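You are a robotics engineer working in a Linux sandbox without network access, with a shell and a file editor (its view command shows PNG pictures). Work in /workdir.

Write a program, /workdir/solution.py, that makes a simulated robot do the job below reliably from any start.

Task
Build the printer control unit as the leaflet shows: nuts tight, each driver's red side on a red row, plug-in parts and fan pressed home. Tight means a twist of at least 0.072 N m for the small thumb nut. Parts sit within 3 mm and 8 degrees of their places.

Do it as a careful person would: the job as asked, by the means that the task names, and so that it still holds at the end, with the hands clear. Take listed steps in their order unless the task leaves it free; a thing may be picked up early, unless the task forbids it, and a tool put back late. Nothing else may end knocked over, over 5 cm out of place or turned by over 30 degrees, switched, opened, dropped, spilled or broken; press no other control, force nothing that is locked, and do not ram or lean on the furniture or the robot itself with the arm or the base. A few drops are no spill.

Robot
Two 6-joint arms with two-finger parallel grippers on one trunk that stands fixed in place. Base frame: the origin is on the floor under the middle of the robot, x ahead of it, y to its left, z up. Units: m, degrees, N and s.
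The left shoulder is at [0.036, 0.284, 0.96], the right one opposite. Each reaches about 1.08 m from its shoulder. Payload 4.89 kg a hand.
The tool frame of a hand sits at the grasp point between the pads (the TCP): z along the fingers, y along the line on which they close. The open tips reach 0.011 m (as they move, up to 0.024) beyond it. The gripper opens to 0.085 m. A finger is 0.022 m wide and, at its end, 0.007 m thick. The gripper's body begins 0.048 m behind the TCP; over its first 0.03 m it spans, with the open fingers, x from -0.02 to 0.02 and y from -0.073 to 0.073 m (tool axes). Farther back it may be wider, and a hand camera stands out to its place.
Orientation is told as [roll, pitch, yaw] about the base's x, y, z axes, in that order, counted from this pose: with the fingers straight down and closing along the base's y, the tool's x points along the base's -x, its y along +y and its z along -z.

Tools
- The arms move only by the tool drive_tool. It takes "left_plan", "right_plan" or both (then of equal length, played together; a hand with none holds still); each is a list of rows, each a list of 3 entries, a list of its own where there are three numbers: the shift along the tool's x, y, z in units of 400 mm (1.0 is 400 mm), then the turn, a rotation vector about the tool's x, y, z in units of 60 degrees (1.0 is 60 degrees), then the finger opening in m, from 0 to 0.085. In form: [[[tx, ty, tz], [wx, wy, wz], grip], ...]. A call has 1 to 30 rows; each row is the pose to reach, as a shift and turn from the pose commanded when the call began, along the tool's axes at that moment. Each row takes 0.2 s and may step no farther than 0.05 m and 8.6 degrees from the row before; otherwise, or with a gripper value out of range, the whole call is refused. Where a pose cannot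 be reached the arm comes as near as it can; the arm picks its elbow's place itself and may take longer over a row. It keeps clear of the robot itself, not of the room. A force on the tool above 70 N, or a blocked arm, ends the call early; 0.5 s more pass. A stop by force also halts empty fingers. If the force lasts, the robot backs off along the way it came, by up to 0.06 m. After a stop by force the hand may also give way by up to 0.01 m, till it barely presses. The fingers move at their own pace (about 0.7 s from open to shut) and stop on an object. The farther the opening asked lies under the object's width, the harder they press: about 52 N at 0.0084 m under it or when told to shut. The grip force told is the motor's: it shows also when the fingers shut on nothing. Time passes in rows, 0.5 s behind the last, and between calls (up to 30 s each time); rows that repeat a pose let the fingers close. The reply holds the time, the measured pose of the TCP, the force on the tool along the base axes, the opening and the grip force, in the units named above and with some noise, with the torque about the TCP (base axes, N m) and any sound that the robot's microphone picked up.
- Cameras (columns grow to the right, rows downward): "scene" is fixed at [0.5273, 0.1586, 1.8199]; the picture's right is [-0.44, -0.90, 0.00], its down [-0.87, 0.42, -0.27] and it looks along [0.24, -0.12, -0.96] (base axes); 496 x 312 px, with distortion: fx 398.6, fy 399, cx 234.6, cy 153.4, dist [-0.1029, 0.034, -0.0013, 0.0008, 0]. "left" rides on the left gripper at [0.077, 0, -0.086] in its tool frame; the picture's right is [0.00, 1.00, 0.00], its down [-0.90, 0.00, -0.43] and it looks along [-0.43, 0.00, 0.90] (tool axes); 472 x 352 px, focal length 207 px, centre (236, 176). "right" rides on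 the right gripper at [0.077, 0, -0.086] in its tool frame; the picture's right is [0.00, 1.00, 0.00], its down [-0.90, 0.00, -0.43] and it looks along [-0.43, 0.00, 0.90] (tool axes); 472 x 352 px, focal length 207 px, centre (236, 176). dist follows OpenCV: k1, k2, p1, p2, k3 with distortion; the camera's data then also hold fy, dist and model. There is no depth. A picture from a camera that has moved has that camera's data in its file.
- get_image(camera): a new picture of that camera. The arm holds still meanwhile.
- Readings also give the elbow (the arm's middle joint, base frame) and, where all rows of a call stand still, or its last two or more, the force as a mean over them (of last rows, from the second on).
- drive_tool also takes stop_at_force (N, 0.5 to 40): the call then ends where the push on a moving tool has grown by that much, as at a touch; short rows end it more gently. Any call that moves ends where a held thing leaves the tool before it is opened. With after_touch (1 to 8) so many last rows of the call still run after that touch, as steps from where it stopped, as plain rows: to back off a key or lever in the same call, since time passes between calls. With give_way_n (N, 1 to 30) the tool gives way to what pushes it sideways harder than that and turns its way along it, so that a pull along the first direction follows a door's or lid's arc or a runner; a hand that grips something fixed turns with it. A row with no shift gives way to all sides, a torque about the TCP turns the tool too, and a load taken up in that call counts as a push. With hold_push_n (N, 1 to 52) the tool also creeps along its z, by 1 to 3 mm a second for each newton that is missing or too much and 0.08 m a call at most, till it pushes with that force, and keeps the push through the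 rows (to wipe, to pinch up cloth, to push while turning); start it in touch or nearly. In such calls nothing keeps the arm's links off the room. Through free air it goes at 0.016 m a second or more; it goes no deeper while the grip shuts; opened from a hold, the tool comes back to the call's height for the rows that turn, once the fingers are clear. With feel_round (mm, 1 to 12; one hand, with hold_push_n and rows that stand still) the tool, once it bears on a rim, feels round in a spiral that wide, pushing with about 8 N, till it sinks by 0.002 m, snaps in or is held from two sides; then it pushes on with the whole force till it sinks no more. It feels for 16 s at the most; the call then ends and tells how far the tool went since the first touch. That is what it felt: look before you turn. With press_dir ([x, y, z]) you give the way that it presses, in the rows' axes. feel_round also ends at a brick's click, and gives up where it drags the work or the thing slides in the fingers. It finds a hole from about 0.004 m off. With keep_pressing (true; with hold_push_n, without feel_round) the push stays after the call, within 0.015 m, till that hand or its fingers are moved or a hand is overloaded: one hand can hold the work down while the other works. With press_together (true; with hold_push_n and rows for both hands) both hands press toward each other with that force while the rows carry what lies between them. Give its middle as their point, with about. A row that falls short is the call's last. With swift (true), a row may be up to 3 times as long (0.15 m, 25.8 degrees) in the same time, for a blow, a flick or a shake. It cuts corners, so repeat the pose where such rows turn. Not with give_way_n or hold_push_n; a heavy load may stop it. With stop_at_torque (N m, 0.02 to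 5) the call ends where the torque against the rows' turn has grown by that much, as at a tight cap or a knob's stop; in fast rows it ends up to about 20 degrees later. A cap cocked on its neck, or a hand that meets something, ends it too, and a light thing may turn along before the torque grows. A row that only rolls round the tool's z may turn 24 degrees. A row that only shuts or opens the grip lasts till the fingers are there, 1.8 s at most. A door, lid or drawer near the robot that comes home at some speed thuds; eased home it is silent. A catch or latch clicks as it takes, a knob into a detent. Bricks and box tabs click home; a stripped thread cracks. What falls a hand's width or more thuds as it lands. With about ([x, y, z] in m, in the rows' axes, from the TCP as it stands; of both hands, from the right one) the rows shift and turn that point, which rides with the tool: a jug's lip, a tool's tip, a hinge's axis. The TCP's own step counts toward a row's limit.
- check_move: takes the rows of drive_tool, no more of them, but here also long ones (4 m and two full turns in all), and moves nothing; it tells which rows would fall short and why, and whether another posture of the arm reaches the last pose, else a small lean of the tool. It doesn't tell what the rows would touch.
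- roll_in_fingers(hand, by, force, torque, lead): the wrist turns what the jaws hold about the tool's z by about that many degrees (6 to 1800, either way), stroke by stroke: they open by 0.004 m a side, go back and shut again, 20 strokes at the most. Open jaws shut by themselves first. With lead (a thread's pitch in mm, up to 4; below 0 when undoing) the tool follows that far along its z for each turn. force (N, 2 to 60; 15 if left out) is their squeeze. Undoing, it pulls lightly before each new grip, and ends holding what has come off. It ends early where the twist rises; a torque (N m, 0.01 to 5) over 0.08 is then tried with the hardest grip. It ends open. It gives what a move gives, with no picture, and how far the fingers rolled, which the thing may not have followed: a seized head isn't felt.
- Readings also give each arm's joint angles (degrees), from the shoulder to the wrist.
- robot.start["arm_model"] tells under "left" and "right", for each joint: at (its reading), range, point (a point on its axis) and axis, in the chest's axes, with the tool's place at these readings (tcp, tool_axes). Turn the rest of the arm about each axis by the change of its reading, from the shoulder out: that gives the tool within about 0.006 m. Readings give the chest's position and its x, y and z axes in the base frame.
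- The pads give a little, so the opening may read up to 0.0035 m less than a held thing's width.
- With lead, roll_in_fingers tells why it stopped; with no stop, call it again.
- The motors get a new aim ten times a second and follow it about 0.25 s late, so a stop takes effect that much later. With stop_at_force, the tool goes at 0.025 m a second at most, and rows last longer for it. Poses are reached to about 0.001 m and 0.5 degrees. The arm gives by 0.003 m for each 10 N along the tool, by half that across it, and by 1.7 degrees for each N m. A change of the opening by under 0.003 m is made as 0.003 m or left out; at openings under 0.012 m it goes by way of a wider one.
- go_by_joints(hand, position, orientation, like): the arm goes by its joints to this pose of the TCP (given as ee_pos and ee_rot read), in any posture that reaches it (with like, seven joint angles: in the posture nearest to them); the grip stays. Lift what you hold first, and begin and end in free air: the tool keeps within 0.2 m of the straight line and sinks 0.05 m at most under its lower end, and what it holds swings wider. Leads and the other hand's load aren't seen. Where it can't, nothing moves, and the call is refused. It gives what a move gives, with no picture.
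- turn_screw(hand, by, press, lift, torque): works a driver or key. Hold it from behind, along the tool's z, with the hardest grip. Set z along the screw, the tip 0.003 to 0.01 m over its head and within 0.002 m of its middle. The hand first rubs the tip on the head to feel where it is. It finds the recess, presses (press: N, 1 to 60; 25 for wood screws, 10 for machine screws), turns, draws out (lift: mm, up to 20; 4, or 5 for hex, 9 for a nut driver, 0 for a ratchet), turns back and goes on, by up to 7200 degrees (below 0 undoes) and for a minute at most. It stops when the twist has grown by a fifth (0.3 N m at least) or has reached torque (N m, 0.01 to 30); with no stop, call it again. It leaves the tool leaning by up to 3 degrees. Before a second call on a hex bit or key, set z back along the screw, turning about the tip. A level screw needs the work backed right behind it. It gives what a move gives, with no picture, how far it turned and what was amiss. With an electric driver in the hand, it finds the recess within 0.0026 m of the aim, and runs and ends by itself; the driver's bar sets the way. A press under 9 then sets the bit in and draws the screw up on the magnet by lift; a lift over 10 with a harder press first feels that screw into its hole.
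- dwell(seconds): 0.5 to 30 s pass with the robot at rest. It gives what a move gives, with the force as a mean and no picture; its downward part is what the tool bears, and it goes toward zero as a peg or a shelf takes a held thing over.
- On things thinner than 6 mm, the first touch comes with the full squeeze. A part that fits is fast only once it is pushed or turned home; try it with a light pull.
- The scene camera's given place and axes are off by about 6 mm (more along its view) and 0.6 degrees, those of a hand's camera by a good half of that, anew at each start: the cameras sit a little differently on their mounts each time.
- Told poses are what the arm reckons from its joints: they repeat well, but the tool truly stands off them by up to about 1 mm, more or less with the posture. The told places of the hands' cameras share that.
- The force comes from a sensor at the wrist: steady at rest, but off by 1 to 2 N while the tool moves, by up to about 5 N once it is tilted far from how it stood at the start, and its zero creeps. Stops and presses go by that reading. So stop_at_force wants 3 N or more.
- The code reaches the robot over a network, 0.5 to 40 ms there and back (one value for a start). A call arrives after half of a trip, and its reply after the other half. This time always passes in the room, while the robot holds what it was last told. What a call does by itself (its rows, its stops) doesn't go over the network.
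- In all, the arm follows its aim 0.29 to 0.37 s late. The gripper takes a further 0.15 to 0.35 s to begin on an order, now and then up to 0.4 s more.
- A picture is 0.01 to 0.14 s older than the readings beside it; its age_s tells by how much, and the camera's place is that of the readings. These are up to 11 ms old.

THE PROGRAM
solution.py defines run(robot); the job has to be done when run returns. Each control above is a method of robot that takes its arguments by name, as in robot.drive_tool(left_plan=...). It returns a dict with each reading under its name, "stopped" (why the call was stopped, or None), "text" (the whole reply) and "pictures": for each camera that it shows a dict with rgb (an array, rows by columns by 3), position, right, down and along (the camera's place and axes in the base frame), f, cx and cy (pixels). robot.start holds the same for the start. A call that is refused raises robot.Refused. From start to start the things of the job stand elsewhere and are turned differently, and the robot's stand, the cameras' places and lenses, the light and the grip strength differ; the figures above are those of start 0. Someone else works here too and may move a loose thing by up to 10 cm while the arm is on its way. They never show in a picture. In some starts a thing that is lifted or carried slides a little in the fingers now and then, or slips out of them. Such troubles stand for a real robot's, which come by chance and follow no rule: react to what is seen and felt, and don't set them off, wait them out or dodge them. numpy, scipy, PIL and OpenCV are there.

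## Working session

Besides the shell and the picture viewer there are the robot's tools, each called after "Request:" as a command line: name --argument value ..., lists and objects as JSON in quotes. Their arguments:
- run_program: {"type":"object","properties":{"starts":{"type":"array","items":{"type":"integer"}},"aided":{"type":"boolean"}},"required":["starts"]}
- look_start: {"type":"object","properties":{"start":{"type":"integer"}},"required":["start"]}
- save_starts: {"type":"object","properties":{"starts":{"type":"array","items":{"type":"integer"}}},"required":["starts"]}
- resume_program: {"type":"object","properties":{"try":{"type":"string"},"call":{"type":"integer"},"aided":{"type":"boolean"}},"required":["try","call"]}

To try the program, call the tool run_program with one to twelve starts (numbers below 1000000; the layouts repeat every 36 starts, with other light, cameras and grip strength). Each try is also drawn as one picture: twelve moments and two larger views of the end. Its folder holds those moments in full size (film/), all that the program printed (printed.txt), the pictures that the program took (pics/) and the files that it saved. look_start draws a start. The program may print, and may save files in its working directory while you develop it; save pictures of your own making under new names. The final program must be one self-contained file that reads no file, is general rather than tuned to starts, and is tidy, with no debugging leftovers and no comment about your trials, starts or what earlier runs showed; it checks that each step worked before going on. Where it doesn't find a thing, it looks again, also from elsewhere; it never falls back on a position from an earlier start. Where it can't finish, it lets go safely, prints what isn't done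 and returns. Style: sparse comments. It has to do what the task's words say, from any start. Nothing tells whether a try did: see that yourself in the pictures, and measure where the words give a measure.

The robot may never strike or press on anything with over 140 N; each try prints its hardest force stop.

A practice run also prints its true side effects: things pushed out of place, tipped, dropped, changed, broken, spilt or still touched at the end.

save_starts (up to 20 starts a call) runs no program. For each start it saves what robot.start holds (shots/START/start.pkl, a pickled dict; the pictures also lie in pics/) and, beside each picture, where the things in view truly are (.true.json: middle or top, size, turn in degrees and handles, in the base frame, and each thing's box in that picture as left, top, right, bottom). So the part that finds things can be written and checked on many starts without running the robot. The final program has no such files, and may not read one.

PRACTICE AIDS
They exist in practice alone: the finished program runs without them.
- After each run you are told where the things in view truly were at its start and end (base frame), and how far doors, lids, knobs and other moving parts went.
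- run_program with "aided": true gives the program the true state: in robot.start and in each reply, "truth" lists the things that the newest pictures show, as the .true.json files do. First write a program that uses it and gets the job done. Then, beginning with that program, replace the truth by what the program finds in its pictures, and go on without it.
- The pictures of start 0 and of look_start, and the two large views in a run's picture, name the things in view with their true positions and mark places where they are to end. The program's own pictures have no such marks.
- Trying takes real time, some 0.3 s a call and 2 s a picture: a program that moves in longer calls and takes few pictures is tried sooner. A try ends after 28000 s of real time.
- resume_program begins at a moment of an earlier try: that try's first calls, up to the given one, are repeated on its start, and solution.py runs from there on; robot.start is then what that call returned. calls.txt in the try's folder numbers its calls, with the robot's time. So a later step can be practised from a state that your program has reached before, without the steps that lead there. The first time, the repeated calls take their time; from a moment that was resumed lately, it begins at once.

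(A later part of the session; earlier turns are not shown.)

```bash
cd /workdir && cat dev/p6_scene.py
```

```text
# ---------------------------------------------------------------- what lies where

DEBUG = __import__('collections').deque(maxlen=3)
NOTE = print
LANDMARK = {'supply': 'warm', 'board': 'blue'}
MOUNT_SPREADS = np.repeat((3 * MM, 0.35 * DEG), 3)
ANY_TURN = Rotation.from_quat(np.random.default_rng(0).normal(size=(700, 4))).as_matrix()


class Thing:
    def __init__(self, kind, pose, shape=None):
        self.kind, self.pose, self.shape = kind, pose, shape or SHAPES[kind]
        self.placed, self.failures, self.views, self.quality = False, 0, [], 1

    @property
    def centre(self):
        return apply(self.pose, self.shape.centre)

    @property
    def solid(self):
        return self.shape, self.pose

    def distance(self, points):
        return self.shape.distance(apply(inv(self.pose), points))

    def perched(self, scene):
        """Whether it is a small part that has fallen on the unit."""
        return self.shape.radius < 0.03 and self.centre[2] > scene.table + 0.033


@functools.lru_cache
def resting_turns(kind, rest=0):
    up, step = RESTS[kind][rest], 3 if SHAPES[kind].radius > 0.08 else 10
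    lying = Rotation.align_vectors([Z], [up])[0].as_matrix()
    yaws = [0] if kind in ROUND and abs(up[2]) == 1 else range(0, 360, step)
    return np.array([rot(Z * yaw * DEG) @ lying for yaw in yaws])


def guesses(kind, turns, view, sign, blob, floor):
    """Poses of a thing on the floor given, one for each turn, that put its patch of that sign on the blob."""
    shape = SHAPES[kind]
    poses = np.tile(np.eye(4), (len(turns), 1, 1))
    poses[:, :3, :3] = turns
    poses[:, :3, 3] = view.on_plane(blob.mean(0), floor) - turns @ shape.centre
    poses[:, 2, 3] = floor - (turns[:, 2] @ shape.corners.T).min(1)
    for _ in range(2):
        counts = skin_counts(shape, poses, view) * (SIGN_OF[shape.skin[2]] == SIGNS.index(sign))
        middle = counts @ shape.skin[0] / np.maximum(counts.sum(1, keepdims=True), 1e-6)
        middle = np.einsum('nij,nj->ni', turns, middle) + poses[:, :3, 3]
        poses[:, :3, 3] += view.on_plane(np.tile(blob.mean(0), (len(turns), 1)), middle[:, 2]) - middle
    return poses


def best_of(shape, poses, views, count):
    """The poses that agree best, leaving out near copies of a better one."""
    chosen = []
    for T in poses[np.argsort(-agreement(shape, poses, views)[0])[:25 * count]]:
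        if len(chosen) < count and all(gap(T, other)[0] > 15 or gap(T, other)[1] > 60 for other in chosen):
            chosen.append(T)
    return chosen


def nearest_views(views, point, count):
    seeing = [view for view in views if view.shows(point, 8 * MM)]
    return sorted(seeing, key=lambda view: np.linalg.norm(view.pose[:3, 3] - point))[:count]


class Scene:
    """The table, the line where the leaflets stand, and the things in front of them."""

    def __init__(self):
        self.things, self.recent, self.table, self.front, self.back, self.sides = [], [], None, None, None, None

    def all(self, *kinds):
        return [thing for thing in self.things if thing.kind in kinds]

    def one(self, kind):
        return next(iter(self.all(kind)), None)

    def loose(self, kind):
        return [thing for thing in self.all(kind) if not thing.placed]

    def others(self, thing):
        return [other.solid for other in self.things if other is not thing]

    def room(self, shape, T, skip=()):
        """The least distance in mm from a shape to the things and the leaflets; 30 at most."""
        corners, into = apply(T, shape.corners), inv(T)
        least = min(30 * MM, self.back - corners[:, 0].max())
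        for thing in self.things:
            if thing not in skip and shape.distance(apply(into, thing.centre)) < thing.shape.radius + max(least, 0):
                dots = apply(into @ thing.pose, thing.shape.dots)
                dots = dots[(np.abs(dots - shape.centre) < shape.extent + max(least, 0)).all(1)]
                least = min(least, thing.distance(corners).min(), shape.distance(dots).min(initial=1))
        return least / MM

    def height(self, shape, T):
        """How many mm a shape stays above the table."""
        return (apply(T, shape.corners)[:, 2].min() - self.table) / MM

    def find_large(self, kind, sign, views, floors):
        shape, turns, found = SHAPES[kind], resting_turns(kind), []
        for view in views:
            for blob in sorted(view.blobs(sign), key=len)[-8:]:
                where = view.on_plane(blob.mean(0), np.mean(floors))
                if len(blob) > 30 and where[0] < (self.back or 1.2) and abs(where[1]) < 0.7:
                    poses = np.concatenate([guesses(kind, turns, view, sign, blob, floor) for floor in floors])
                    found += best_of(shape, poses, [view], len(floors))
        if not found:
            return None
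        lift, lean = (1, 0) if len(floors) == 1 else (6, 5 * (kind == 'board'))
        results = [climb(shape, T, nearest_views(views, apply(T, shape.centre), 5), (4, 4, lift, lean, lean, 2), 5 + lean)
                   for T in best_of(shape, np.array(found), views, 5)]
        T, _, share = max(results, key=lambda result: result[1])
        return T if share > 0.25 else None

    def shift(self, thing, T):
        """Gives a thing a new pose; what is built on the supply goes along."""
        change = T @ inv(thing.pose)
        for other in self.things:
            if other is thing or thing.placed and other.placed:
                other.pose = change @ other.pose

    def locate(self, thing, view, held=()):
        """Measures the supply or the board in a picture; tells whether it was found."""
        for T in (thing.pose, None):
            if T is None:
                T = self.find_large(thing.kind, LANDMARK[thing.kind], [view], [thing.pose[2, 3]])
                if T is None or thing.placed and gap(T, thing.pose)[1] > 60:
                    return False
            lean = 0.15 if thing.placed else 1
            fit = refine(thing.shape, T, [view], (3, 3, 1, lean, lean, 1.5), self.others(thing) + list(held), reaches=(6, 4, 2.5, 2))
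            DEBUG.append(('locate', thing.kind, fit.quality, fit.support, gap(fit.pose, thing.pose)))
            if fit.quality > 0.33 and fit.support > 60:
                self.shift(thing, fit.pose)
                thing.views = [view]
                return True
        return False

    def plan_view(self, views, image, height, scale):
        """The mean of image(view) over the views, laid flat at a height; also the x and y of rows and columns."""
        xs, ys = np.arange(0.55, 1.25, scale), np.arange(-0.6, 0.7, scale)
        points = np.stack([*np.meshgrid(xs, ys, indexing='ij'), np.full((len(xs), len(ys)), height)], -1)
        total, weight = np.zeros((2, len(xs), len(ys)), np.float32)
        for view in views:
            uv = view.project(points)
            free = cv2.erode(view.free * (view.painted(self.others(None)) < 0), np.ones((7, 7), np.uint8))
            say = view.sample(free, uv) / np.linalg.norm(points - view.pose[:3, 3], axis=-1) ** 4
            total, weight = total + say * view.sample(image(view), uv), weight + say
        return (total / np.maximum(weight, 1e-6)).astype(np.float32), xs, ys

    def find_bounds(self, views):
        """The white feet of the leaflets make one long bright step across the table, and its front edge another."""
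        def steps(view):
            return np.clip(-cv2.Sobel(np.log(view.image[..., 0] + 20), -1, 0, 1, ksize=5) / -40, -1, 1)

        plan, xs, _ = self.plan_view(views, steps, self.table, 2 * MM)
        depths = apply(self.one('supply').pose, SHAPES['supply'].corners)[:, 0]
        self.back = xs[(plan.mean(1) * (xs > depths.max() - 0.01)).argmax()]
        self.front = xs[(np.abs(np.median(plan, 1)) * (xs < min(depths.min() + 0.02, self.back - 0.2))).argmax()]

    def find_caddy(self, views):
        """The caddy is as grey as the table, but its slots and the sides of its blocks are dark."""
        def grooves(view):
            light = np.log(cv2.GaussianBlur(view.image[..., 0], (0, 0), 0.7) + 20)
            grey = 1 - cv2.dilate(view.signs[:5].max(0), np.ones((9, 9), np.uint8)) / np.float32(255)
            return np.minimum(cv2.morphologyEx(light, cv2.MORPH_BLACKHAT, np.ones((9, 9), np.uint8)), 0.6) * grey

        shape, scale, half = SHAPES['caddy'], 2.5 * MM, 42
        plan, xs, ys = self.plan_view(views, grooves, self.table + 10 * MM, scale)
        plan[xs > self.back - 0.01] = 0
        grid = np.stack([*np.mgrid[-half:half + 1, -half:half + 1] * scale, np.full((2 * half + 1,) * 2, 10 * MM)], -1)
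        blocks = (shape.distance(grid) < 0).astype(np.float32)
        plate = (shape.distance(grid - Z * 8 * MM) < 0).astype(np.float32)
        pattern, found = blocks - plate * blocks.sum() / plate.sum(), []
        for yaw in range(0, 360, 3):
            turned = cv2.warpAffine(pattern, cv2.getRotationMatrix2D((half, half), yaw, 1), pattern.shape)
            _, score, _, (column, row) = cv2.minMaxLoc(cv2.filter2D(plan, -1, turned, borderType=cv2.BORDER_CONSTANT))
            found.append((score, frame([xs[row], ys[column], self.table], rot(Z * yaw * DEG))))
        fits = [refine(shape, T, nearest_views(views, T[:3, 3], 3), (4, 4, 0.5, 0.1, 0.1, 3), self.others(None), reaches=(5, 4, 3, 2))
                for _, T in sorted(found, key=lambda entry: -entry[0])[:6]]
        best = max(fits, key=lambda fit: fit.support)
        if best.quality > 0.25:
            self.things.append(Thing('caddy', best.pose))

    def floors(self, view, blob):
        """The heights of the surfaces that a small thing seen at a blob may lie on."""
        floors = [self.table]
        for kind, levels in (('caddy', (5, 12)), ('supply', (DECK,)), ('board', (PCB_TOP, SOCKET_TOP))):
            for thing, level in itertools.product(self.all(kind), levels):
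                floor = thing.pose[2, 3] + level * MM
                if (np.abs(apply(inv(thing.pose), view.on_plane(blob.mean(0), floor + 6 * MM))[:2]) < thing.shape.half[0, :2] + 0.02).all():
                    floors.append(floor)
        return [floor for floor in floors if floor == max(floors) or not self.hidden(view.pose, view.on_plane(blob.mean(0), floor + 10 * MM))]

    def triangulate(self, view, sign, blob):
        """The height at which the latest pictures from elsewhere show a blob's colour on its line of sight, and those pictures."""
        heights = self.table + np.arange(0, 0.09, 0.002)
        points = view.on_plane(np.tile(blob.mean(0), (len(heights), 1)), heights)
        others = [other for other in self.recent if unit(other.pose[:3, 3] - points[25]) @ unit(view.pose[:3, 3] - points[25]) < 0.97]
        votes = np.array([other.sample(cv2.blur((other.signs[SIGNS.index(sign)] > 127).astype(np.float32), (11, 11)),
                                       other.project(points)[None])[0] for other in others]).reshape(-1, len(heights))
        best = votes.sum(0).argmax()
        return heights[best], [other for other, vote in zip(others, votes) if vote[best] > 0.3]

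    def on_unit(self, view, blob):
        """Whether a blob is seen against the supply, the board or what is built on them."""
        return any(self.accounts(thing, view, blob, 3) > 0.5 for thing in self.all(*LANDMARK))

    def hidden(self, camera, point):
        """Whether something stands between a camera and what lies at a point."""
        to = apply(inv(camera), point)
        solids = [(thing.shape, inv(camera) @ thing.pose) for thing in self.things if np.linalg.norm(thing.centre - point) > 8 * MM]
        return first_hit(solids, unit(to)[None])[0][0] < np.linalg.norm(to) - 10 * MM

    def witnesses(self, views, point, count=3):
        return nearest_views([view for view in views if not self.hidden(view.pose, point)], point, count)

    def weigh(self, kind, T, views, leaning):
        """A thing fitted to the views by colour and then by outline, with a merit for how well it fits and rests."""
        shape, give = SHAPES[kind], np.array((2, 2, 3, 12, 12, 6) if leaning else (2, 2, 0.3, 1, 1, 6))
        T = climb(shape, T, views, give * 0.8, 5 if leaning else 3, 48 if leaning else 24)[0]
        near = [thing.solid for thing in self.things if thing.distance(apply(T, shape.centre)) < 0.04]
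        fit = refine(shape, T, views, give, near, reaches=(2.5, 2))
        (score,), (area,) = agreement(shape, fit.pose[None], views)
        thing = Thing(kind, fit.pose)
        thing.views, thing.share, thing.quality = views, score / max(area, 1), fit.quality
        afloat = abs(min(self.room(shape, fit.pose), self.height(shape, fit.pose))) * (fit.pose[2, 2] < 0.95 or kind in ROUND)
        usual = abs(fit.pose[2, :3] @ RESTS[kind][0]) > 0.9 and fit.pose[2, 2] > -0.5
        thing.merit = (score + 3 * fit.support - 1.2 * fit.length) / len(views) + 25 * usual - 20 * max(afloat - 1, 0)
        return thing

    def identify(self, sign, view, blob, views, tries=3, kinds=None):
        """The thing that best explains a blob, or an unknown obstacle, or None."""
        found, floors = [], self.floors(view, blob)
        uneven = floors != [self.table]
        if kinds:
            height, views = self.triangulate(view, sign, blob)
            floors = height - np.array([3, 7, 11]) * MM if views else floors
        for floor, kind in itertools.product(floors, kinds or SUSPECTS[sign]):
            point = view.on_plane(blob.mean(0), floor + 8 * MM)
            seeing = [view] + [other for other in self.witnesses(views, point) if other is not view][:2]
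            choices = [resting_turns(kind, rest) for rest, up in enumerate(RESTS[kind]) if up[2] < 1 or kind not in FUSES or uneven]
            for rest, choice in enumerate(choices + [ANY_TURN] * (uneven and tries > 3)):
                poses = guesses(kind, choice, view, sign, blob, floor)
                for T in best_of(SHAPES[kind], poses, seeing, tries - 1 if rest in (0, len(choices)) else 1):
                    search = ((12, 12, 0, 0, 0, 15), 6, 48) if kind == 'fan' else ((1.5, 1.5, 0, 0, 0, 5), 2, 20)
                    T, score, _ = climb(SHAPES[kind], T, seeing, *search)
                    found.append((score / len(seeing) * (1 if rest else 1.3), kind, T, seeing))
        found.sort(key=lambda entry: -entry[0])
        found = [self.weigh(kind, T, seeing, leaning) for score, kind, T, seeing in found[:tries] if score > 0
                 for leaning in {False, uneven}]
        thing = max(found, key=lambda thing: thing.merit, default=None)
        DEBUG.append((sign, len(blob), found, thing and self.accounts(thing, view, blob, 1.2)))
        if thing and thing.merit > 35 and thing.share > 0.18 and thing.quality > 0.3 and self.accounts(thing, view, blob, 1.2) > 0.75:
            return thing
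        spread = view.on_plane(blob, self.table + 10 * MM)
        (x, y), sides, yaw = cv2.minAreaRect((spread[:, :2] / MM).astype(np.float32))
        if sign != 'bright' and min(sides) > 14 and not uneven and not kinds:
            shape = Shape([box('table', 0, 0, *sides, 0, 28, trust=0)])
            return Thing('other', frame([x * MM, y * MM, self.table], rot(Z * yaw * DEG)), shape)
        return None

    @staticmethod
    def accounts(thing, view, blob, slack):
        """The share of a blob's pixels that look at a thing, or past it by less than slack mm."""
        eye, radius = view.pose[:3, 3], thing.shape.radius + slack * MM
        rays = view.rays(blob[::1 + len(blob) // 40].astype(float)) @ view.pose[:3, :3].T
        nearest = rays @ (thing.centre - eye)
        if np.linalg.norm(eye + rays * nearest[:, None] - thing.centre, axis=1).min() > radius:
            return 0
        depths = nearest[:, None] + np.arange(-radius, radius, 1.5 * slack * MM)
        return (thing.distance(eye + rays[:, None] * depths[..., None]).min(1) < slack * MM).mean()

    def take_in(self, views, wanted=None):
        """Adds what these views show that is not known yet; on the unit itself, only things of the wanted kind."""
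        blobs = [(sign, view, blob) for view in views for sign in SUSPECTS for blob in view.blobs(sign)]
        blobs = [(sign, view, blob, view.on_plane(blob.mean(0), self.table + 6 * MM)) for sign, view, blob in blobs]
        blobs.sort(key=lambda b: (list(SUSPECTS).index(b[0]), not b[1].shows(b[3], 12 * MM), -len(b[2])))
        for sign, view, blob, where in blobs:
            on_unit = self.on_unit(view, blob)
            where = view.on_plane(blob.mean(0), self.table + 0.05) if on_unit else where
            distance = np.linalg.norm(view.pose[:3, 3] - where)
            area = len(blob) * (distance / view.f / MM) ** 2
            inside = self.front - 0.02 < where[0] < self.back - 4 * MM and abs(where[1]) < 0.66
            if not inside or distance > (0.42 if len(views) > 1 else 0.3) or area < 30 or not view.shows(where, 12 * MM * (len(views) == 1)):
                continue
            known = [thing for thing in self.things if thing.kind not in ('caddy', 'rest', *LANDMARK) and not (on_unit and thing.placed)]
            if any(self.accounts(thing, view, blob, 3) > 0.5 for thing in known):
                continue
            if on_unit:
                thing = wanted in SUSPECTS[sign] and self.identify(sign, view, blob, [], 6, [wanted])
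            else:
                thing = self.on_table(view, sign, blob, views) and self.identify(sign, view, blob, views)
            if thing:
                self.things.append(thing)

    def review(self, view, target=None, wanted=None):
        """Forgets the loose things that have gone, measures the target anew, and adds what has turned up."""
        if target and target.kind in LANDMARK:
            if not self.locate(target, view):
                raise Moved(f'the {target.kind} is not where it was')
            target = None
        if target and target.perched(self):
            wanted = target.kind
        if wanted:
            base = next(thing for thing in self.all('board') + self.all('supply') if thing.placed)
            if view.shows(base.centre) and np.linalg.norm(base.centre - view.pose[:3, 3]) < 0.25:
                self.locate(base, view)
            view.discount([thing.solid for thing in self.things if thing.placed or thing.kind == 'board'])
            self.recent = self.recent[-3:] + [view]
        for thing in [thing for thing in self.things if thing.kind not in FIXTURES + ('board',) and not thing.placed]:
            near = np.linalg.norm(thing.centre - view.pose[:3, 3]) < 0.25
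            if thing is target or near and view.shows(thing.centre, 10 * MM) and not self.hidden(view.pose, thing.centre):
                blobs = [(sign, blob) for sign in SUSPECTS if thing.kind in SUSPECTS[sign] for blob in view.blobs(sign)
                         if self.accounts(thing, view, blob, 4) > 0.4]
                if not blobs or thing is target:
                    self.things.remove(thing)
                if blobs and thing is target:
                    sign, blob = max(blobs, key=lambda entry: len(entry[1]) * (thing.kind != 'driver' or entry[0] == 'blue'))
                    unmoved = agreement(thing.shape, thing.pose[None], [view])[0][0] > 0
                    better = self.identify(sign, view, blob, thing.views * int(unmoved), 6, wanted and [wanted])
                    if better and better.kind != 'other':
                        vars(thing).update(vars(better), failures=thing.failures)
                    else:
                        thing.failures += 1
                    if thing.failures < 5:
                        self.things.append(thing)
        self.things = [thing for thing in self.things if thing.kind != 'other' or not view.shows(thing.centre, thing.shape.radius)
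                       or np.linalg.norm(thing.centre - view.pose[:3, 3]) > 0.25 or self.hidden(view.pose, thing.centre + Z * 0.02)]
        self.take_in([view], wanted)

    def on_table(self, view, sign, blob, views):
        """Whether other views show the blob's colour at the same place, unlike things on the floor."""
        points = view.on_plane(np.tile(blob[len(blob) // 2], (12, 1)), self.table + np.linspace(0, 0.06, 12))
        others = [other for other in self.witnesses(views, points[1], count=4) if other is not view]
        votes = [other.sample(cv2.dilate(other.signs[SIGNS.index(sign)], np.ones((7, 7), np.uint8)), other.project(points)[None])[0]
                 for other in others]
        return not others or np.mean(votes, 0).max() > 75


def turned_round(view, T):
    """Whether a driver, seen along its rows, shows its red side where the pose T has the black one."""
    end = np.sign(apply(inv(T), view.pose[:3, 3])[1]) * 10.25
    red, black = (view.sample(view.signs[SIGNS.index('red')], view.project(apply(T, points * MM))[None]).mean() / 255
                  for side in BOTH for points in [np.array([(side * x, end, z) for x in (5.7, 6.35, 7) for z in (1, 2, 3, 4)])])
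    return black > max(red, 0.35)


def find_mount(view):
    """How a camera sits on its hand, from where it sees the fingers."""
    def fit(start, reaches):
        result = Fit([(view, view.gripper, lambda x: inv(nudged(start, x)), [])], MOUNT_SPREADS, reaches)
        return result.support, nudged(start, result.x)

    starts = [shifted(CAMERA, CAMERA[:3, :3] @ offset * MM) for offset in itertools.product((-6, -3, 0, 3, 6), (-4, 0, 4), (-4, 0, 4))]
    return fit(max((fit(start, (4, 3)) for start in starts), key=lambda result: result[0])[1], (3, 2))[1]


def calibrate(views, things):
    """Refines the cameras' mounts together with the poses of large, level things that several views show."""
    arms = list(dict.fromkeys(view.arm for view in views))

    def mount(arm, x):
        return nudged(arm.mount, x[6 * arms.index(arm):])

    def pose(thing, x):
        k = 6 * len(arms) + 4 * things.index(thing)
        return nudged(thing.pose, np.concatenate([x[k:k + 3], Z * x[k + 3]]))

    terms = [(view, view.gripper, lambda x, arm=arm: inv(mount(arm, x)), [])
             for arm in arms for view in [view for view in views if view.arm is arm][:3]]
    terms += [(view, thing.shape, lambda x, v=view, t=thing: inv(v.tool @ mount(v.arm, x)) @ pose(t, x),
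               [other.solid for other in things if other is not thing])
              for thing in things for view in views if np.linalg.norm(view.pose[:3, 3] - thing.centre) < 0.36]
    x = Fit(terms, np.concatenate([MOUNT_SPREADS] * len(arms) + [[3 * MM] * 3 + [DEG]] * len(things)), (4, 3, 2, 2)).x
    for thing in things:
        thing.pose = pose(thing, x)
    for arm in arms:
        arm.mount = mount(arm, x)
```

```bash
cd /workdir && cat dev/p8_job.py
```

```text
# ---------------------------------------------------------------- moving about

class Workcell:
    """Both arms, and what they know of the table."""

    def __init__(self, robot):
        readings = dict(robot.start)
        self.arms = [Arm(robot, hand, readings) for hand in HANDS]
        self.scene = Scene()

    def other(self, arm):
        return self.arms[arm is self.arms[0]]

    def room(self, arm, T, opening):
        """Free mm round the hand and what it holds, the table included."""
        solids = [(gripper(round(opening)), T)] + ([(arm.held.shape, T @ arm.hold)] if arm.held else [])
        return min(min(self.scene.room(*solid), self.scene.height(*solid)) for solid in solids)

    def route(self, arm, T, opening):
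        """Poses that lead up, across and down to T, clear of everything known."""
        scene, start, hand = self.scene, arm.pose, gripper(round(opening))
        first, last = joints(arm.hand, start), joints(arm.hand, T)
        count = int(max(gap(start, T)[0] / 35, np.abs(last - first).max() / 12)) + 1
        stations = [frame(start[:3, 3] * (1 - t) + T[:3, 3] * t, tool_pose(arm.hand, first * (1 - t) + last * t))
                    for t in np.linspace(0, 1, count + 1)]
        ceiling = 35 if arm.held or count < 3 else 100
        lifts = []
        for S in stations:
            S[0, 3] -= max(apply(S, hand.corners)[:, 0].max() + 0.016 - scene.back, 0) * (count > 2)
            lift = max(ceiling - scene.height(hand, S), 0)
            while lift < 150 and self.room(arm, shifted(S, Z * lift * MM), opening) < (15 if count > 2 else 5):
                lift += 10
            lifts.append(lift)
        for k, S in enumerate(stations):
            S[2, 3] += max(lifts[max(k - 1, 0):k + 2]) * MM
            while joints(arm.hand, S)[2] < JOINT_LOW[2]:
                S[:2, 3] += unit(SHOULDER * MIRROR[arm.hand] - S[:3, 3])[:2] * 3 * MM
        path, step = [start], 25 if arm.held else 40
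        for S in stations[:1] * 2 + stations[1:] + stations[-1:] + [T]:
            path += straight(path[-1], S, step)
        return path[1:]

    def travel(self, arm, T, opening=None, alone=True):
        if alone:
            self.park(self.other(arm))
        widest = arm.width if opening is None else max(arm.width, opening)
        stopped = arm.follow(self.route(arm, T, np.clip(widest, 0, 85)) + [T], opening)
        if stopped or gap(arm.pose, T)[0] > 5:
            raise Setback(f'the {arm.hand} arm did not arrive: {stopped}')

    def park(self, arm):
        place = np.array([0.6, 0.44, self.scene.table + 0.2]) * MIRROR[arm.hand]
        if np.linalg.norm(arm.pose[:3, 3] - place) > 0.02:
            self.travel(arm, downward(place), alone=False)

    def vantage(self, point, arms=None, unlike=()):
        """An arm and a pose for a close look at a point, from another side than the given views."""
        options = []
        for arm, yaw, lean, distance in itertools.product(arms or self.arms, range(0, 360, 30), (0, 15, 30), (55, 80, 110)):
            outward = unit((point - SHOULDER * MIRROR[arm.hand]) * (1, 1, 0))
            T = above(frame(point, rot(np.cross(outward, Z) * lean * DEG) @ rot(Z * yaw * DEG) @ DOWN), distance)
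            sight = unit(apply(T, CAMERA[:3, 3]) - point)
            if not arm.held and arm.leeway(T, shifted(T, Z * 0.04)) > 0:
                cost = np.abs(joints(arm.hand, T) - joints(arm.hand, arm.pose)).max() / 150 + distance / 40
                cost += 3 * ramp(sight[2], 0.9, 1) + 3 * ramp(sight[2], 0.7, 0.4)
                cost += sum(3 * ramp(sight @ unit(view.pose[:3, 3] - point), 0.8, 1) for view in unlike)
                options.append((cost, arm, T))
        for _, arm, T in sorted(options, key=lambda option: option[0]):
            if self.room(arm, T, 85) > 10 and not self.scene.hidden(T @ arm.mount, point):
                return arm, T
        raise Setback('found no place to look from')

    def sweep(self):
        """Pictures of the whole table, each arm taking its own half."""
        views = []
        for arm in self.arms:
            for x, pitch, ys in ((0.73, 0, (0.09, 0.29, 0.49)), (0.87, -10, (0.49, 0.29, 0.09))):
                for y in ys:
                    if arm.line(downward(np.array([x, y, 0.9]) * MIRROR[arm.hand], 0, pitch), 85, rest=1):
                        raise Setback('an arm was stopped above the table')
                    views.append(arm.look())
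            arm.line(downward(np.array([0.6, 0.44, 0.93]) * MIRROR[arm.hand]))
        return views

    def survey(self):
        """Finds everything on the table anew, but for what is built already."""
        scene, first = self.scene, self.scene.sides is None
        for arm in self.arms if not first else ():
            self.park(arm)
        views = self.sweep()
        for arm in self.arms if first else ():
            arm.mount = find_mount([view for view in views if view.arm is arm][1])
        T = scene.find_large('supply', 'warm', views, np.arange(0.69, 0.78, 0.02) if first else [scene.table])
        if T is None:
            raise Setback('the supply is not to be seen')
        T = refine(SHAPES['supply'], T, nearest_views(views, T[:3, 3], 5), (3, 3, 5 if first else 0.3, 0.05, 0.05, 1)).pose
        if first:
            scene.things, scene.table = [Thing('supply', T)], T[2, 3]
            scene.things[0].placed = True
            scene.find_bounds(views)
        scene.shift(scene.one('supply'), T)
        scene.things = [thing for thing in scene.things if thing.placed or thing.kind == 'rest']
        if not scene.one('board'):
            T = scene.find_large('board', 'blue', views, scene.table + np.array([12] if first else [0, 12, 30, 50]) * MM)
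            if T is None:
                raise Setback('the board is not to be seen')
            scene.things.append(Thing('board', T))
        if first:
            calibrate(views, scene.things)
            scene.table = scene.one('supply').pose[2, 3]
            scene.things.append(Thing('rest', scene.one('board').pose))
        scene.find_caddy(views)
        scene.take_in(views)
        scene.sides = [extreme(thing.centre[1] for thing in scene.things if thing.kind != 'other') for extreme in (min, max)]

    def look_at(self, point, target=None, unlike=(), wanted=None):
        arm, T = self.vantage(point, unlike=unlike)
        self.travel(arm, T, 85)
        view = arm.look()
        self.scene.review(view, target, wanted)
        return view

    def search(self, kind, near, radius):
        """Looks closely at the table, outward from a point, until one more thing of a kind turns up."""
        scene, views, known = self.scene, [], len(self.scene.loose(kind))
        grid = itertools.product(np.arange(scene.front + 0.02, scene.back - 0.01, 0.035), np.arange(-0.56, 0.6, 0.035))
        points = [near * (1, 1, 0)] + [np.array([x, y, 0]) for x, y in grid]
        points = sorted((point for point in points if np.linalg.norm(point - points[0]) < radius),
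                        key=lambda point: np.linalg.norm(point - points[0]))
        for wanted, point in itertools.product((1, 2), points):
            point = point + Z * (scene.table + 8 * MM)
            while min(thing.distance(point) for thing in scene.things if thing.placed) < 0:
                point = point + Z * 8 * MM
            seen = [view for view in scene.witnesses(views, point) if np.linalg.norm(view.pose[:3, 3] - point) < 0.25]
            if len(seen) < wanted:
                with contextlib.suppress(Setback):
                    views.append(self.look_at(point, None, seen, kind))
                if len(scene.loose(kind)) > known:
                    return


# ---------------------------------------------------------------- taking, passing and putting down

class Handler(Workcell):
    def __init__(self, robot):
        super().__init__(robot)
        self.misses = []

    def grasp_room(self, thing, grasp):
        """How to carry out a grasp here: its cost, the tool's pose and the opening to come in with; or None."""
        scene, shut = self.scene, gripper(round(grasp.width))
        T = thing.pose @ grasp.tool
        floor = 0.8 + (scene.height(*thing.solid) if thing.kind not in LANDMARK else 0)
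        deepest = max(max(floor, 0.8) - scene.height(shut, T), 0) / -T[2, 2]
        for short in (0, 1, 2, 3, 5, 7, 9, 11):
            S = above(T, deepest + short)
            if bite(thing.shape, inv(thing.pose) @ S, grasp.width) < (1.4 if short < 4 or grasp.use == 'move' else 4):
                return None
            if scene.room(shut, S, [thing]) > 0.3:
                break
        else:
            return None
        options = []
        for margin in (14, 9, 6):
            opening = max(round(grasp.width + margin), 13)
            room = min(scene.room(gripper(opening), above(S, back)) for back in (2, 14, 28))
            options.append((0.6 * max(3.5 - room, 0) + (14 - margin) / 10 + short / 3, S, opening, room))
            if room > 3.5:
                break
        best = min(options, key=lambda option: option[0])
        return best[:3] if best[3] > 0.8 else None

    def best_grasp(self, things, uses):
        """The cheapest workable way to take one of the things; uses(arm, thing, grasp, T) tells the cost of what follows."""
        best = (np.inf,)
        for least, grasps in ((0, usual_grasps), (6, awkward_grasps)):
            options = [(self.grasp_cost(arm, thing, grasp), arm, thing, grasp)
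                       for thing in things if best[0] > least for grasp in grasps(thing) for arm in self.arms]
            for cost, arm, thing, grasp in sorted(options, key=lambda option: option[0]):
                if cost >= best[0]:
                    break
                way = self.grasp_room(thing, grasp)
                if way and cost + way[0] < best[0]:
                    extra = uses(arm, thing, grasp, way[1])
                    if extra is not None and cost + way[0] + extra < best[0]:
                        best = (cost + way[0] + extra, arm, thing, grasp, *way[1:])
        return best[1:] or None

    def grasp_cost(self, arm, thing, grasp):
        T = thing.pose @ grasp.tool
        if T[2, 2] > -0.6 or arm.leeway(T, above(T, 45)) <= 0:
            return np.inf
        cost = grasp.cost + 2 * (1 + T[2, 2]) + np.abs(joints(arm.hand, T) - joints(arm.hand, arm.pose)).max() / 200
        alike = [np.linalg.norm(miss[:3, 3] - T[:3, 3]) < 10 * MM and abs(miss[:3, 1] @ T[:3, 1]) > 0.95 for miss in self.misses]
        cost += 4 * (grasp.use != 'move' and thing.perched(self.scene))
        return cost + 2.5 * sum(alike) + thing.failures + 4 * ramp(thing.quality, 0.55, 0.3)

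    def pick(self, find, uses):
        """Takes one of the things that find() gives, after a fresh look at it from above the grasp."""
        scene, latest = self.scene, None
        for _ in range(12):
            things = find()
            if not things:
                raise Missing('it is not to be seen')
            unsure = [thing for thing in things if thing.perched(scene) and len(thing.views) < 2 and thing.failures < 2]
            if unsure:
                unsure[0].failures += 1
                self.look_at(unsure[0].centre, unsure[0], scene.recent)
                continue
            plan = self.best_grasp([thing for thing in things if thing.perched(scene)] or things, uses)
            if not plan:
                thing = min(things, key=lambda thing: thing.failures)
                thing.failures += 1
                if thing.failures >= 2 and not self.draw_out(thing) and thing.failures >= 4:
                    raise Setback('there is no way to take hold of it')
                self.look_at(thing.centre, thing, thing.views[:2])
                continue
            arm, thing, grasp, T, opening = plan
            distance, angle = gap(arm.pose, T)
            if thing.views and thing.views[0] is latest and latest.arm is arm and distance < 90 and angle < 50:
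                return self.take(*plan)
            for back, wide in ((35, 85), (35, opening + 20), (50, 85), (50, opening), (70, opening)):
                if self.room(arm, above(T, back), min(wide, 85)) > 8:
                    break
            self.travel(arm, above(T, back), min(wide, 85))
            latest = arm.look()
            count = len(scene.loose(thing.kind))
            scene.review(latest, thing)
            if len(scene.loose(thing.kind)) < count:
                NOTE('gone', thing.kind)
                self.search(thing.kind, thing.centre, 0.13)
        raise Setback('it could not be made out well enough')

    def strokes(self, thing):
        """The ways to slide a thing with a fingertip on its top to where it can be gripped: arm, first pose, shift."""
        scene, hand, dots = self.scene, gripper(0), apply(thing.pose, thing.shape.dots)
        top = dots[dots[:, 2] > dots[:, 2].max() - 1.5 * MM].mean(0)
        poses = [downward(top, yaw, lean) for lean in (0, -12, 12, -24, 24, -36, 36) for yaw in range(0, 360, 15)]
        poses = [T @ frame(np.array([(PAD - 2) * -np.sign(T[2, 0].round(3)), 0, -fingertip(0)]) * MM) for T in poses]
        poses = [(arm, T) for T in poses for arm in self.arms
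                 if arm.leeway(T, above(T, 30)) > 0 and scene.room(hand, shifted(T, Z * MM), [thing]) > 0.3]
        raised = shifted(thing.pose, Z * 1.5 * MM)
        least = min(scene.room(thing.shape, raised, [thing]), 1) - 1
        for distance, turn in itertools.product((30, 55, 80), sorted(range(-165, 181, 15), key=abs)):
            shift = rot(Z * turn * DEG) @ X * -distance * MM
            steps = np.outer(np.linspace(0, 1, distance // 4)[1:], shift)
            if (top + shift)[0] < scene.front + 0.04 or any(scene.room(thing.shape, shifted(raised, step), [thing]) < least for step in steps):
                continue
            scene.things.remove(thing)
            grippable = self.best_grasp([Thing(thing.kind, shifted(thing.pose, shift * 0.7))], lambda *_: 0)
            scene.things.append(thing)
            for arm, T in poses if grippable else ():
                if arm.leeway(shifted(T, shift)) > 0 and all(scene.room(hand, shifted(T, step + Z * MM), [thing]) > 0.3 for step in steps):
                    yield arm, T, shift

    def draw_out(self, thing):
        """Slides a small part that the fingers cannot get round to a freer place; tells whether there was a way."""
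        arm, T, shift = next(self.strokes(thing) if thing.shape.radius < 0.03 else iter(()), (None,) * 3)
        if not arm:
            return False
        self.travel(arm, above(T, 20), 0)
        self.scene.recent = []
        touched = arm.line(shifted(T, -Z * 3 * MM), step=3, rest=1, stop_at_force=3)
        NOTE('draw out', thing.kind, bool(touched), (arm.pose[:3, 3] - T[:3, 3]) / MM, shift / MM, T[:3, 2])
        if touched:
            arm.line(shifted(arm.pose, shift), step=3, hold_push_n=4, press_dir=(-arm.pose[2, :3]).tolist(), stop_at_force=12)
            thing.pose, thing.views = shifted(thing.pose, (arm.pose[:3, 3] - T[:3, 3]) * (1, 1, 0)), []
        arm.line(above(arm.pose, 25), step=8)
        return True

    def take(self, arm, thing, grasp, T, opening):
        scene, shut = self.scene, gripper(round(grasp.width))
        self.travel(arm, above(T, 18), opening)
        scene.recent = []
        arm.grip(opening)
        advance = fingertip(grasp.width) - fingertip(opening)
        lowest = thing.kind not in LANDMARK and scene.height(shut, T) < scene.height(*thing.solid) + 1.3
        touched = arm.line(above(T, -(2.2 + advance) * lowest), step=4, rest=1, stop_at_force=4)
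        early = -apply(inv(T), arm.pose[:3, 3])[2] / MM
        NOTE('descent', thing.kind, grasp.use, 'lowest', lowest, 'touched', bool(touched), 'early %.1f' % early, arm.force)
        if touched:
            arm.line(above(arm.pose, 0.8 + max(advance, 0)))
        hold = inv(T if touched and lowest and early < 1 else arm.pose) @ thing.pose
        arm.span = grasp.width
        if not touched or early < 2:
            arm.grip(0)
        NOTE('grip', 'width %.1f of %.1f' % (arm.width, grasp.width))
        if grasp.use == 'move' and not arm.opening and arm.width > 2.5:
            arm.span = arm.width
        if not arm.gripping or arm.opening:
            self.misses.append(T)
            arm.grip(opening)
            arm.line(above(T, 30), step=10)
            raise Setback('the fingers did not get hold of it')
        arm.held, arm.hold = thing, hold
        if thing.kind != 'supply':
            scene.things.remove(thing)
            lifted = shifted(arm.pose, Z * 9 * MM)
            if arm.follow(straight(arm.pose, lifted, 5) + straight(lifted, above(lifted, 18), 6), stop_at_force=6) and arm.gripping:
                self.misses.append(T)
                self.let_go(arm)
                raise Setback('it is stuck')
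            self.check_grip(arm)
        return arm, grasp

    def check_grip(self, arm):
        if not arm.gripping:
            raise Setback('it slipped from the fingers')

    def measure_hold(self, arm, view):
        """Finds how the part sits in the fingers now; it may have slid."""
        self.check_grip(arm)
        kind, shape, T, others = arm.held.kind, arm.held.shape, view.tool @ arm.hold, self.scene.others(None)
        pivot = frame(apply(view.tool, Z * (fingertip(arm.span) - 3) * MM), view.tool)
        fits = [refine(shape, T, [view], (1.5, 0.25, 1, 0.7, 0.3 if kind in ROUND else 3, 0.7), others, pivot, (3, 2, 1.5))]
        for x, z, pitch in ((3, 0, 0), (-3, 0, 0), (0, 3, 0), (0, 0, 8), (0, 0, -8)):
            slid = pivot @ frame(np.array([x, 0, z]) * MM) @ spin(Y, pitch) @ inv(pivot) @ T
            fits.append(refine(shape, slid, [view], (1.5, 0.25, 1.5, 0.7, 4, 0.7), others, pivot, (3, 2, 1.5)))
        fit = max(fits, key=lambda fit: fit.quality + 0.13 * (fit is fits[0]))
        change = inv(pivot) @ fit.pose @ inv(T) @ pivot
        NOTE('hold', kind, view.number, 'q', [round(f.quality, 2) for f in fits], 'moved', (change[:3, 3] / MM).round(2), (rotvec(change) / DEG).round(1))
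        arm.seen = fit.quality > 0.4 and kind not in FUSES
        if fit.quality > 0.15:
            arm.hold = inv(view.tool) @ fit.pose
        if kind == 'driver' and arm.hold[2, 2] < -0.9 and turned_round(view, view.tool @ arm.hold):
            NOTE('FLIP')
            arm.hold = arm.hold @ spin(Z, 180)

    def let_go(self, arm, margin=10, back=25):
        thing = arm.held
        thing.pose, thing.views = arm.pose @ arm.hold, []
        arm.grip(max(arm.span + margin, 12.5))
        arm.held = None
        if thing not in self.scene.things:
            self.scene.things.append(thing)
        arm.line(above(arm.pose, back), step=8)
        return thing

    def spots(self, near, step=0.02):
        """Places on the table with how much free room they have, in mm, and how far they are from a point."""
        scene = self.scene
        points = np.array(list(itertools.product(np.arange(scene.front + 0.03, scene.back - 0.07, step),
                                                 np.arange(*scene.sides, step), [scene.table + 5 * MM])))
        free = np.min([thing.distance(points) for thing in scene.things], 0)
        return points, free / MM, np.linalg.norm((points - near)[:, :2], axis=1) / MM

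    def meeting(self, giver, grasp):
        """A pose of the part, low over the table, where the other hand can take it with this grasp; and its cost."""
        taker, own = self.other(giver), inv(giver.hold)
        local = axes(unit(own[:3, 2] - grasp.tool[:3, 2]), -unit(own[:3, 2] + grasp.tool[:3, 2]))
        points, free, far = self.spots(giver.pose[:3, 3], 0.04)
        costs = far / 150 + 3 * ramp(free, 50, 0) + 3 * ramp(points[:, 0] - self.scene.front, 0.12, 0.03) + 4 * np.abs(points[:, 1])
        options = [(costs[k] + abs(yaw) / 40 + abs(tip) / 15 + height / 40, k, yaw, tip, height) for k in np.argsort(costs)[:25]
                   for yaw in (0, -20, 20, -40, 40) for tip in (0, -12, 12) for height in (55, 80, 115)]
        facing = axes(-Y * MIRROR[giver.hand], Z)
        for cost, k, yaw, tip, height in sorted(options):
            R = rot(Z * yaw * DEG) @ rot(X * tip * DEG) @ facing @ local.T
            P = frame(points[k] + Z * height * MM - R @ giver.held.shape.centre, R)
            A, B = P @ own, P @ grasp.tool
            if (giver.leeway(A, above(A, 50)) > 2 and taker.leeway(B, above(B, 50)) > 2
                    and self.room(giver, A, giver.span + 12) > 14 and self.room(taker, B, grasp.width + 12) > 14):
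                return cost, P
        return None

    def passable(self, giver, grasp):
        """Whether the other hand's fingers stay clear of the giver's with this grasp."""
        own, T = gripper(round(giver.span)), giver.hold @ grasp.tool
        return min(own.distance(apply(T, gripper(round(grasp.width + margin)).dots)).min() for margin in (0, 12)) > 1.2 * MM

    def hand_over(self, giver, grasps):
        """Passes the part to the other hand, which takes it with one of the grasps."""
        scene, taker, thing = self.scene, self.other(giver), giver.held
        options = [(self.meeting(giver, grasp), cost + grasp.cost, grasp) for cost, grasp in grasps[:8]]
        options = [(found[0] + cost, found[1], grasp) for found, cost, grasp in options if found]
        if not options:
            raise Setback('the hands cannot meet')
        _, P, grasp = min(options, key=lambda option: option[0])
        self.travel(giver, P @ inv(giver.hold))
        self.measure_hold(giver, giver.look())
        if not self.passable(giver, grasp):
            raise Setback('it has slid too far into the fingers to be passed on')
        T, opening = giver.pose @ giver.hold @ grasp.tool, grasp.width + 12
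        hand = Thing('other', giver.pose, gripper(round(giver.span)))
        scene.things.append(hand)
        try:
            self.travel(taker, above(T, 45), opening, alone=False)
        finally:
            scene.things.remove(hand)
        self.check_grip(giver)
        taker.line(above(T, 12), step=12)
        touched = taker.line(T, step=4, rest=1, stop_at_force=4)
        early = -apply(inv(T), taker.pose[:3, 3])[2] / MM
        taker.span = grasp.width
        if early < 2:
            if touched:
                taker.line(above(taker.pose, 1))
            taker.grip(0)
        NOTE('handover', 'touched', bool(touched), 'early %.1f' % early, 'width %.1f of %.1f' % (taker.width, grasp.width), giver.force, taker.force)
        if taker.opening or not taker.gripping:
            taker.grip(opening)
            taker.line(above(T, 50), step=12)
            raise Setback('the other hand did not get hold of it')
        hold = inv(taker.pose) @ giver.pose @ giver.hold
        giver.grip(max(giver.span + 12, 13))
        giver.held, taker.held, taker.hold = None, thing, hold
        giver.line(above(giver.pose, 50), step=12)
        self.check_grip(taker)
        return taker

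    def resting_place(self, arm, thing, hold, width, pickers=(), keep_out=None, use=None):
        """A tool pose that lays the thing down where one of the pickers can take it well; or None.

        Without pickers the thing goes down just as it is held, wherever there is room.
        """
        scene, shape, kind = self.scene, thing.shape, thing.kind
        points, free, far = self.spots(thing.centre)
        if keep_out:
            free = np.minimum(free, keep_out(points))
        free -= min(shape.radius / MM, 55)
        costs = far / 100 + 6 * ramp(free, 35, 8) + 3 * ramp(points[:, 0] - scene.front - shape.radius, 0.06, 0.01)
        good = [k for k in np.argsort(costs) if free[k] > 8 and points[k, 0] > scene.front + min(shape.radius, 0.05) + 0.01
                and any(picker.spans(points[k]) for picker in pickers or [arm])][:40]
        level, up = thing.pose[:3, :3], thing.pose[2, :3]
        if pickers:
            rests = [R @ rest for rest in RESTS[kind] for R in turns(kind) if -0.5 < rest[2] and (rest[2] < 0.9 or kind in STANDING)]
            rest = max(rests, key=lambda rest: rest @ up - abs(rest @ inv(hold)[:3, 1]))
            level = level @ Rotation.align_vectors([up], [rest])[0].as_matrix()
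        shut, yaws = gripper(round(width)), sorted(range(-150, 181, 30), key=abs)
        for k, yaw in itertools.product(good, yaws):
            R = rot(Z * yaw * DEG) @ level
            P = frame(points[k] - R @ shape.centre, R)
            P[2, 3] -= scene.height(shape, P) * MM
            T = P @ inv(hold)
            T[2, 3] -= min(scene.height(shut, T), 0) * MM
            if (T[2, 2] < -0.55 and arm.leeway(T, above(T, 30)) > 0 and scene.room(gripper(round(width + 12)), T) > 6
                    and scene.room(shape, P) > 8 and (not pickers or self.takeable(Thing(kind, P), pickers, use))):
                return T
        return None

    def takeable(self, thing, pickers, use):
        """Whether one of the pickers could take the thing with room to spare, by a grasp that use gives a cost for."""
        for grasp, picker in itertools.product(top_grasps(thing.kind) + side_grasps(thing.kind), pickers):
            T = thing.pose @ grasp.tool
            if T[2, 2] < -0.9 and picker.leeway(T, above(T, 45)) > 5 and (not use or use(picker, grasp, grasp.tool) is not None):
                way = self.grasp_room(thing, grasp)
                if way and self.scene.room(gripper(way[2]), way[1], [thing]) > 8:
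                    return True
        return False

    def put_down(self, arm, pickers, keep_out=None, use=None):
        arm.held.pose = arm.pose @ arm.hold
        for wanted in (pickers, ()):
            T = self.resting_place(arm, arm.held, arm.hold, arm.span, wanted, keep_out, use)
            if T is not None:
                self.travel(arm, shifted(T, Z * 15 * MM))
                self.check_grip(arm)
                return self.set_free(arm, 20)
        raise Setback('there is no place to put it down')

    def set_free(self, arm, depth):
        """Lowers the held thing until it touches, and lets it go."""
        if arm.line(shifted(arm.pose, -Z * depth * MM), step=4, rest=1, stop_at_force=4):
            arm.line(shifted(arm.pose, Z * 0.6 * MM))
        return self.let_go(arm)
```

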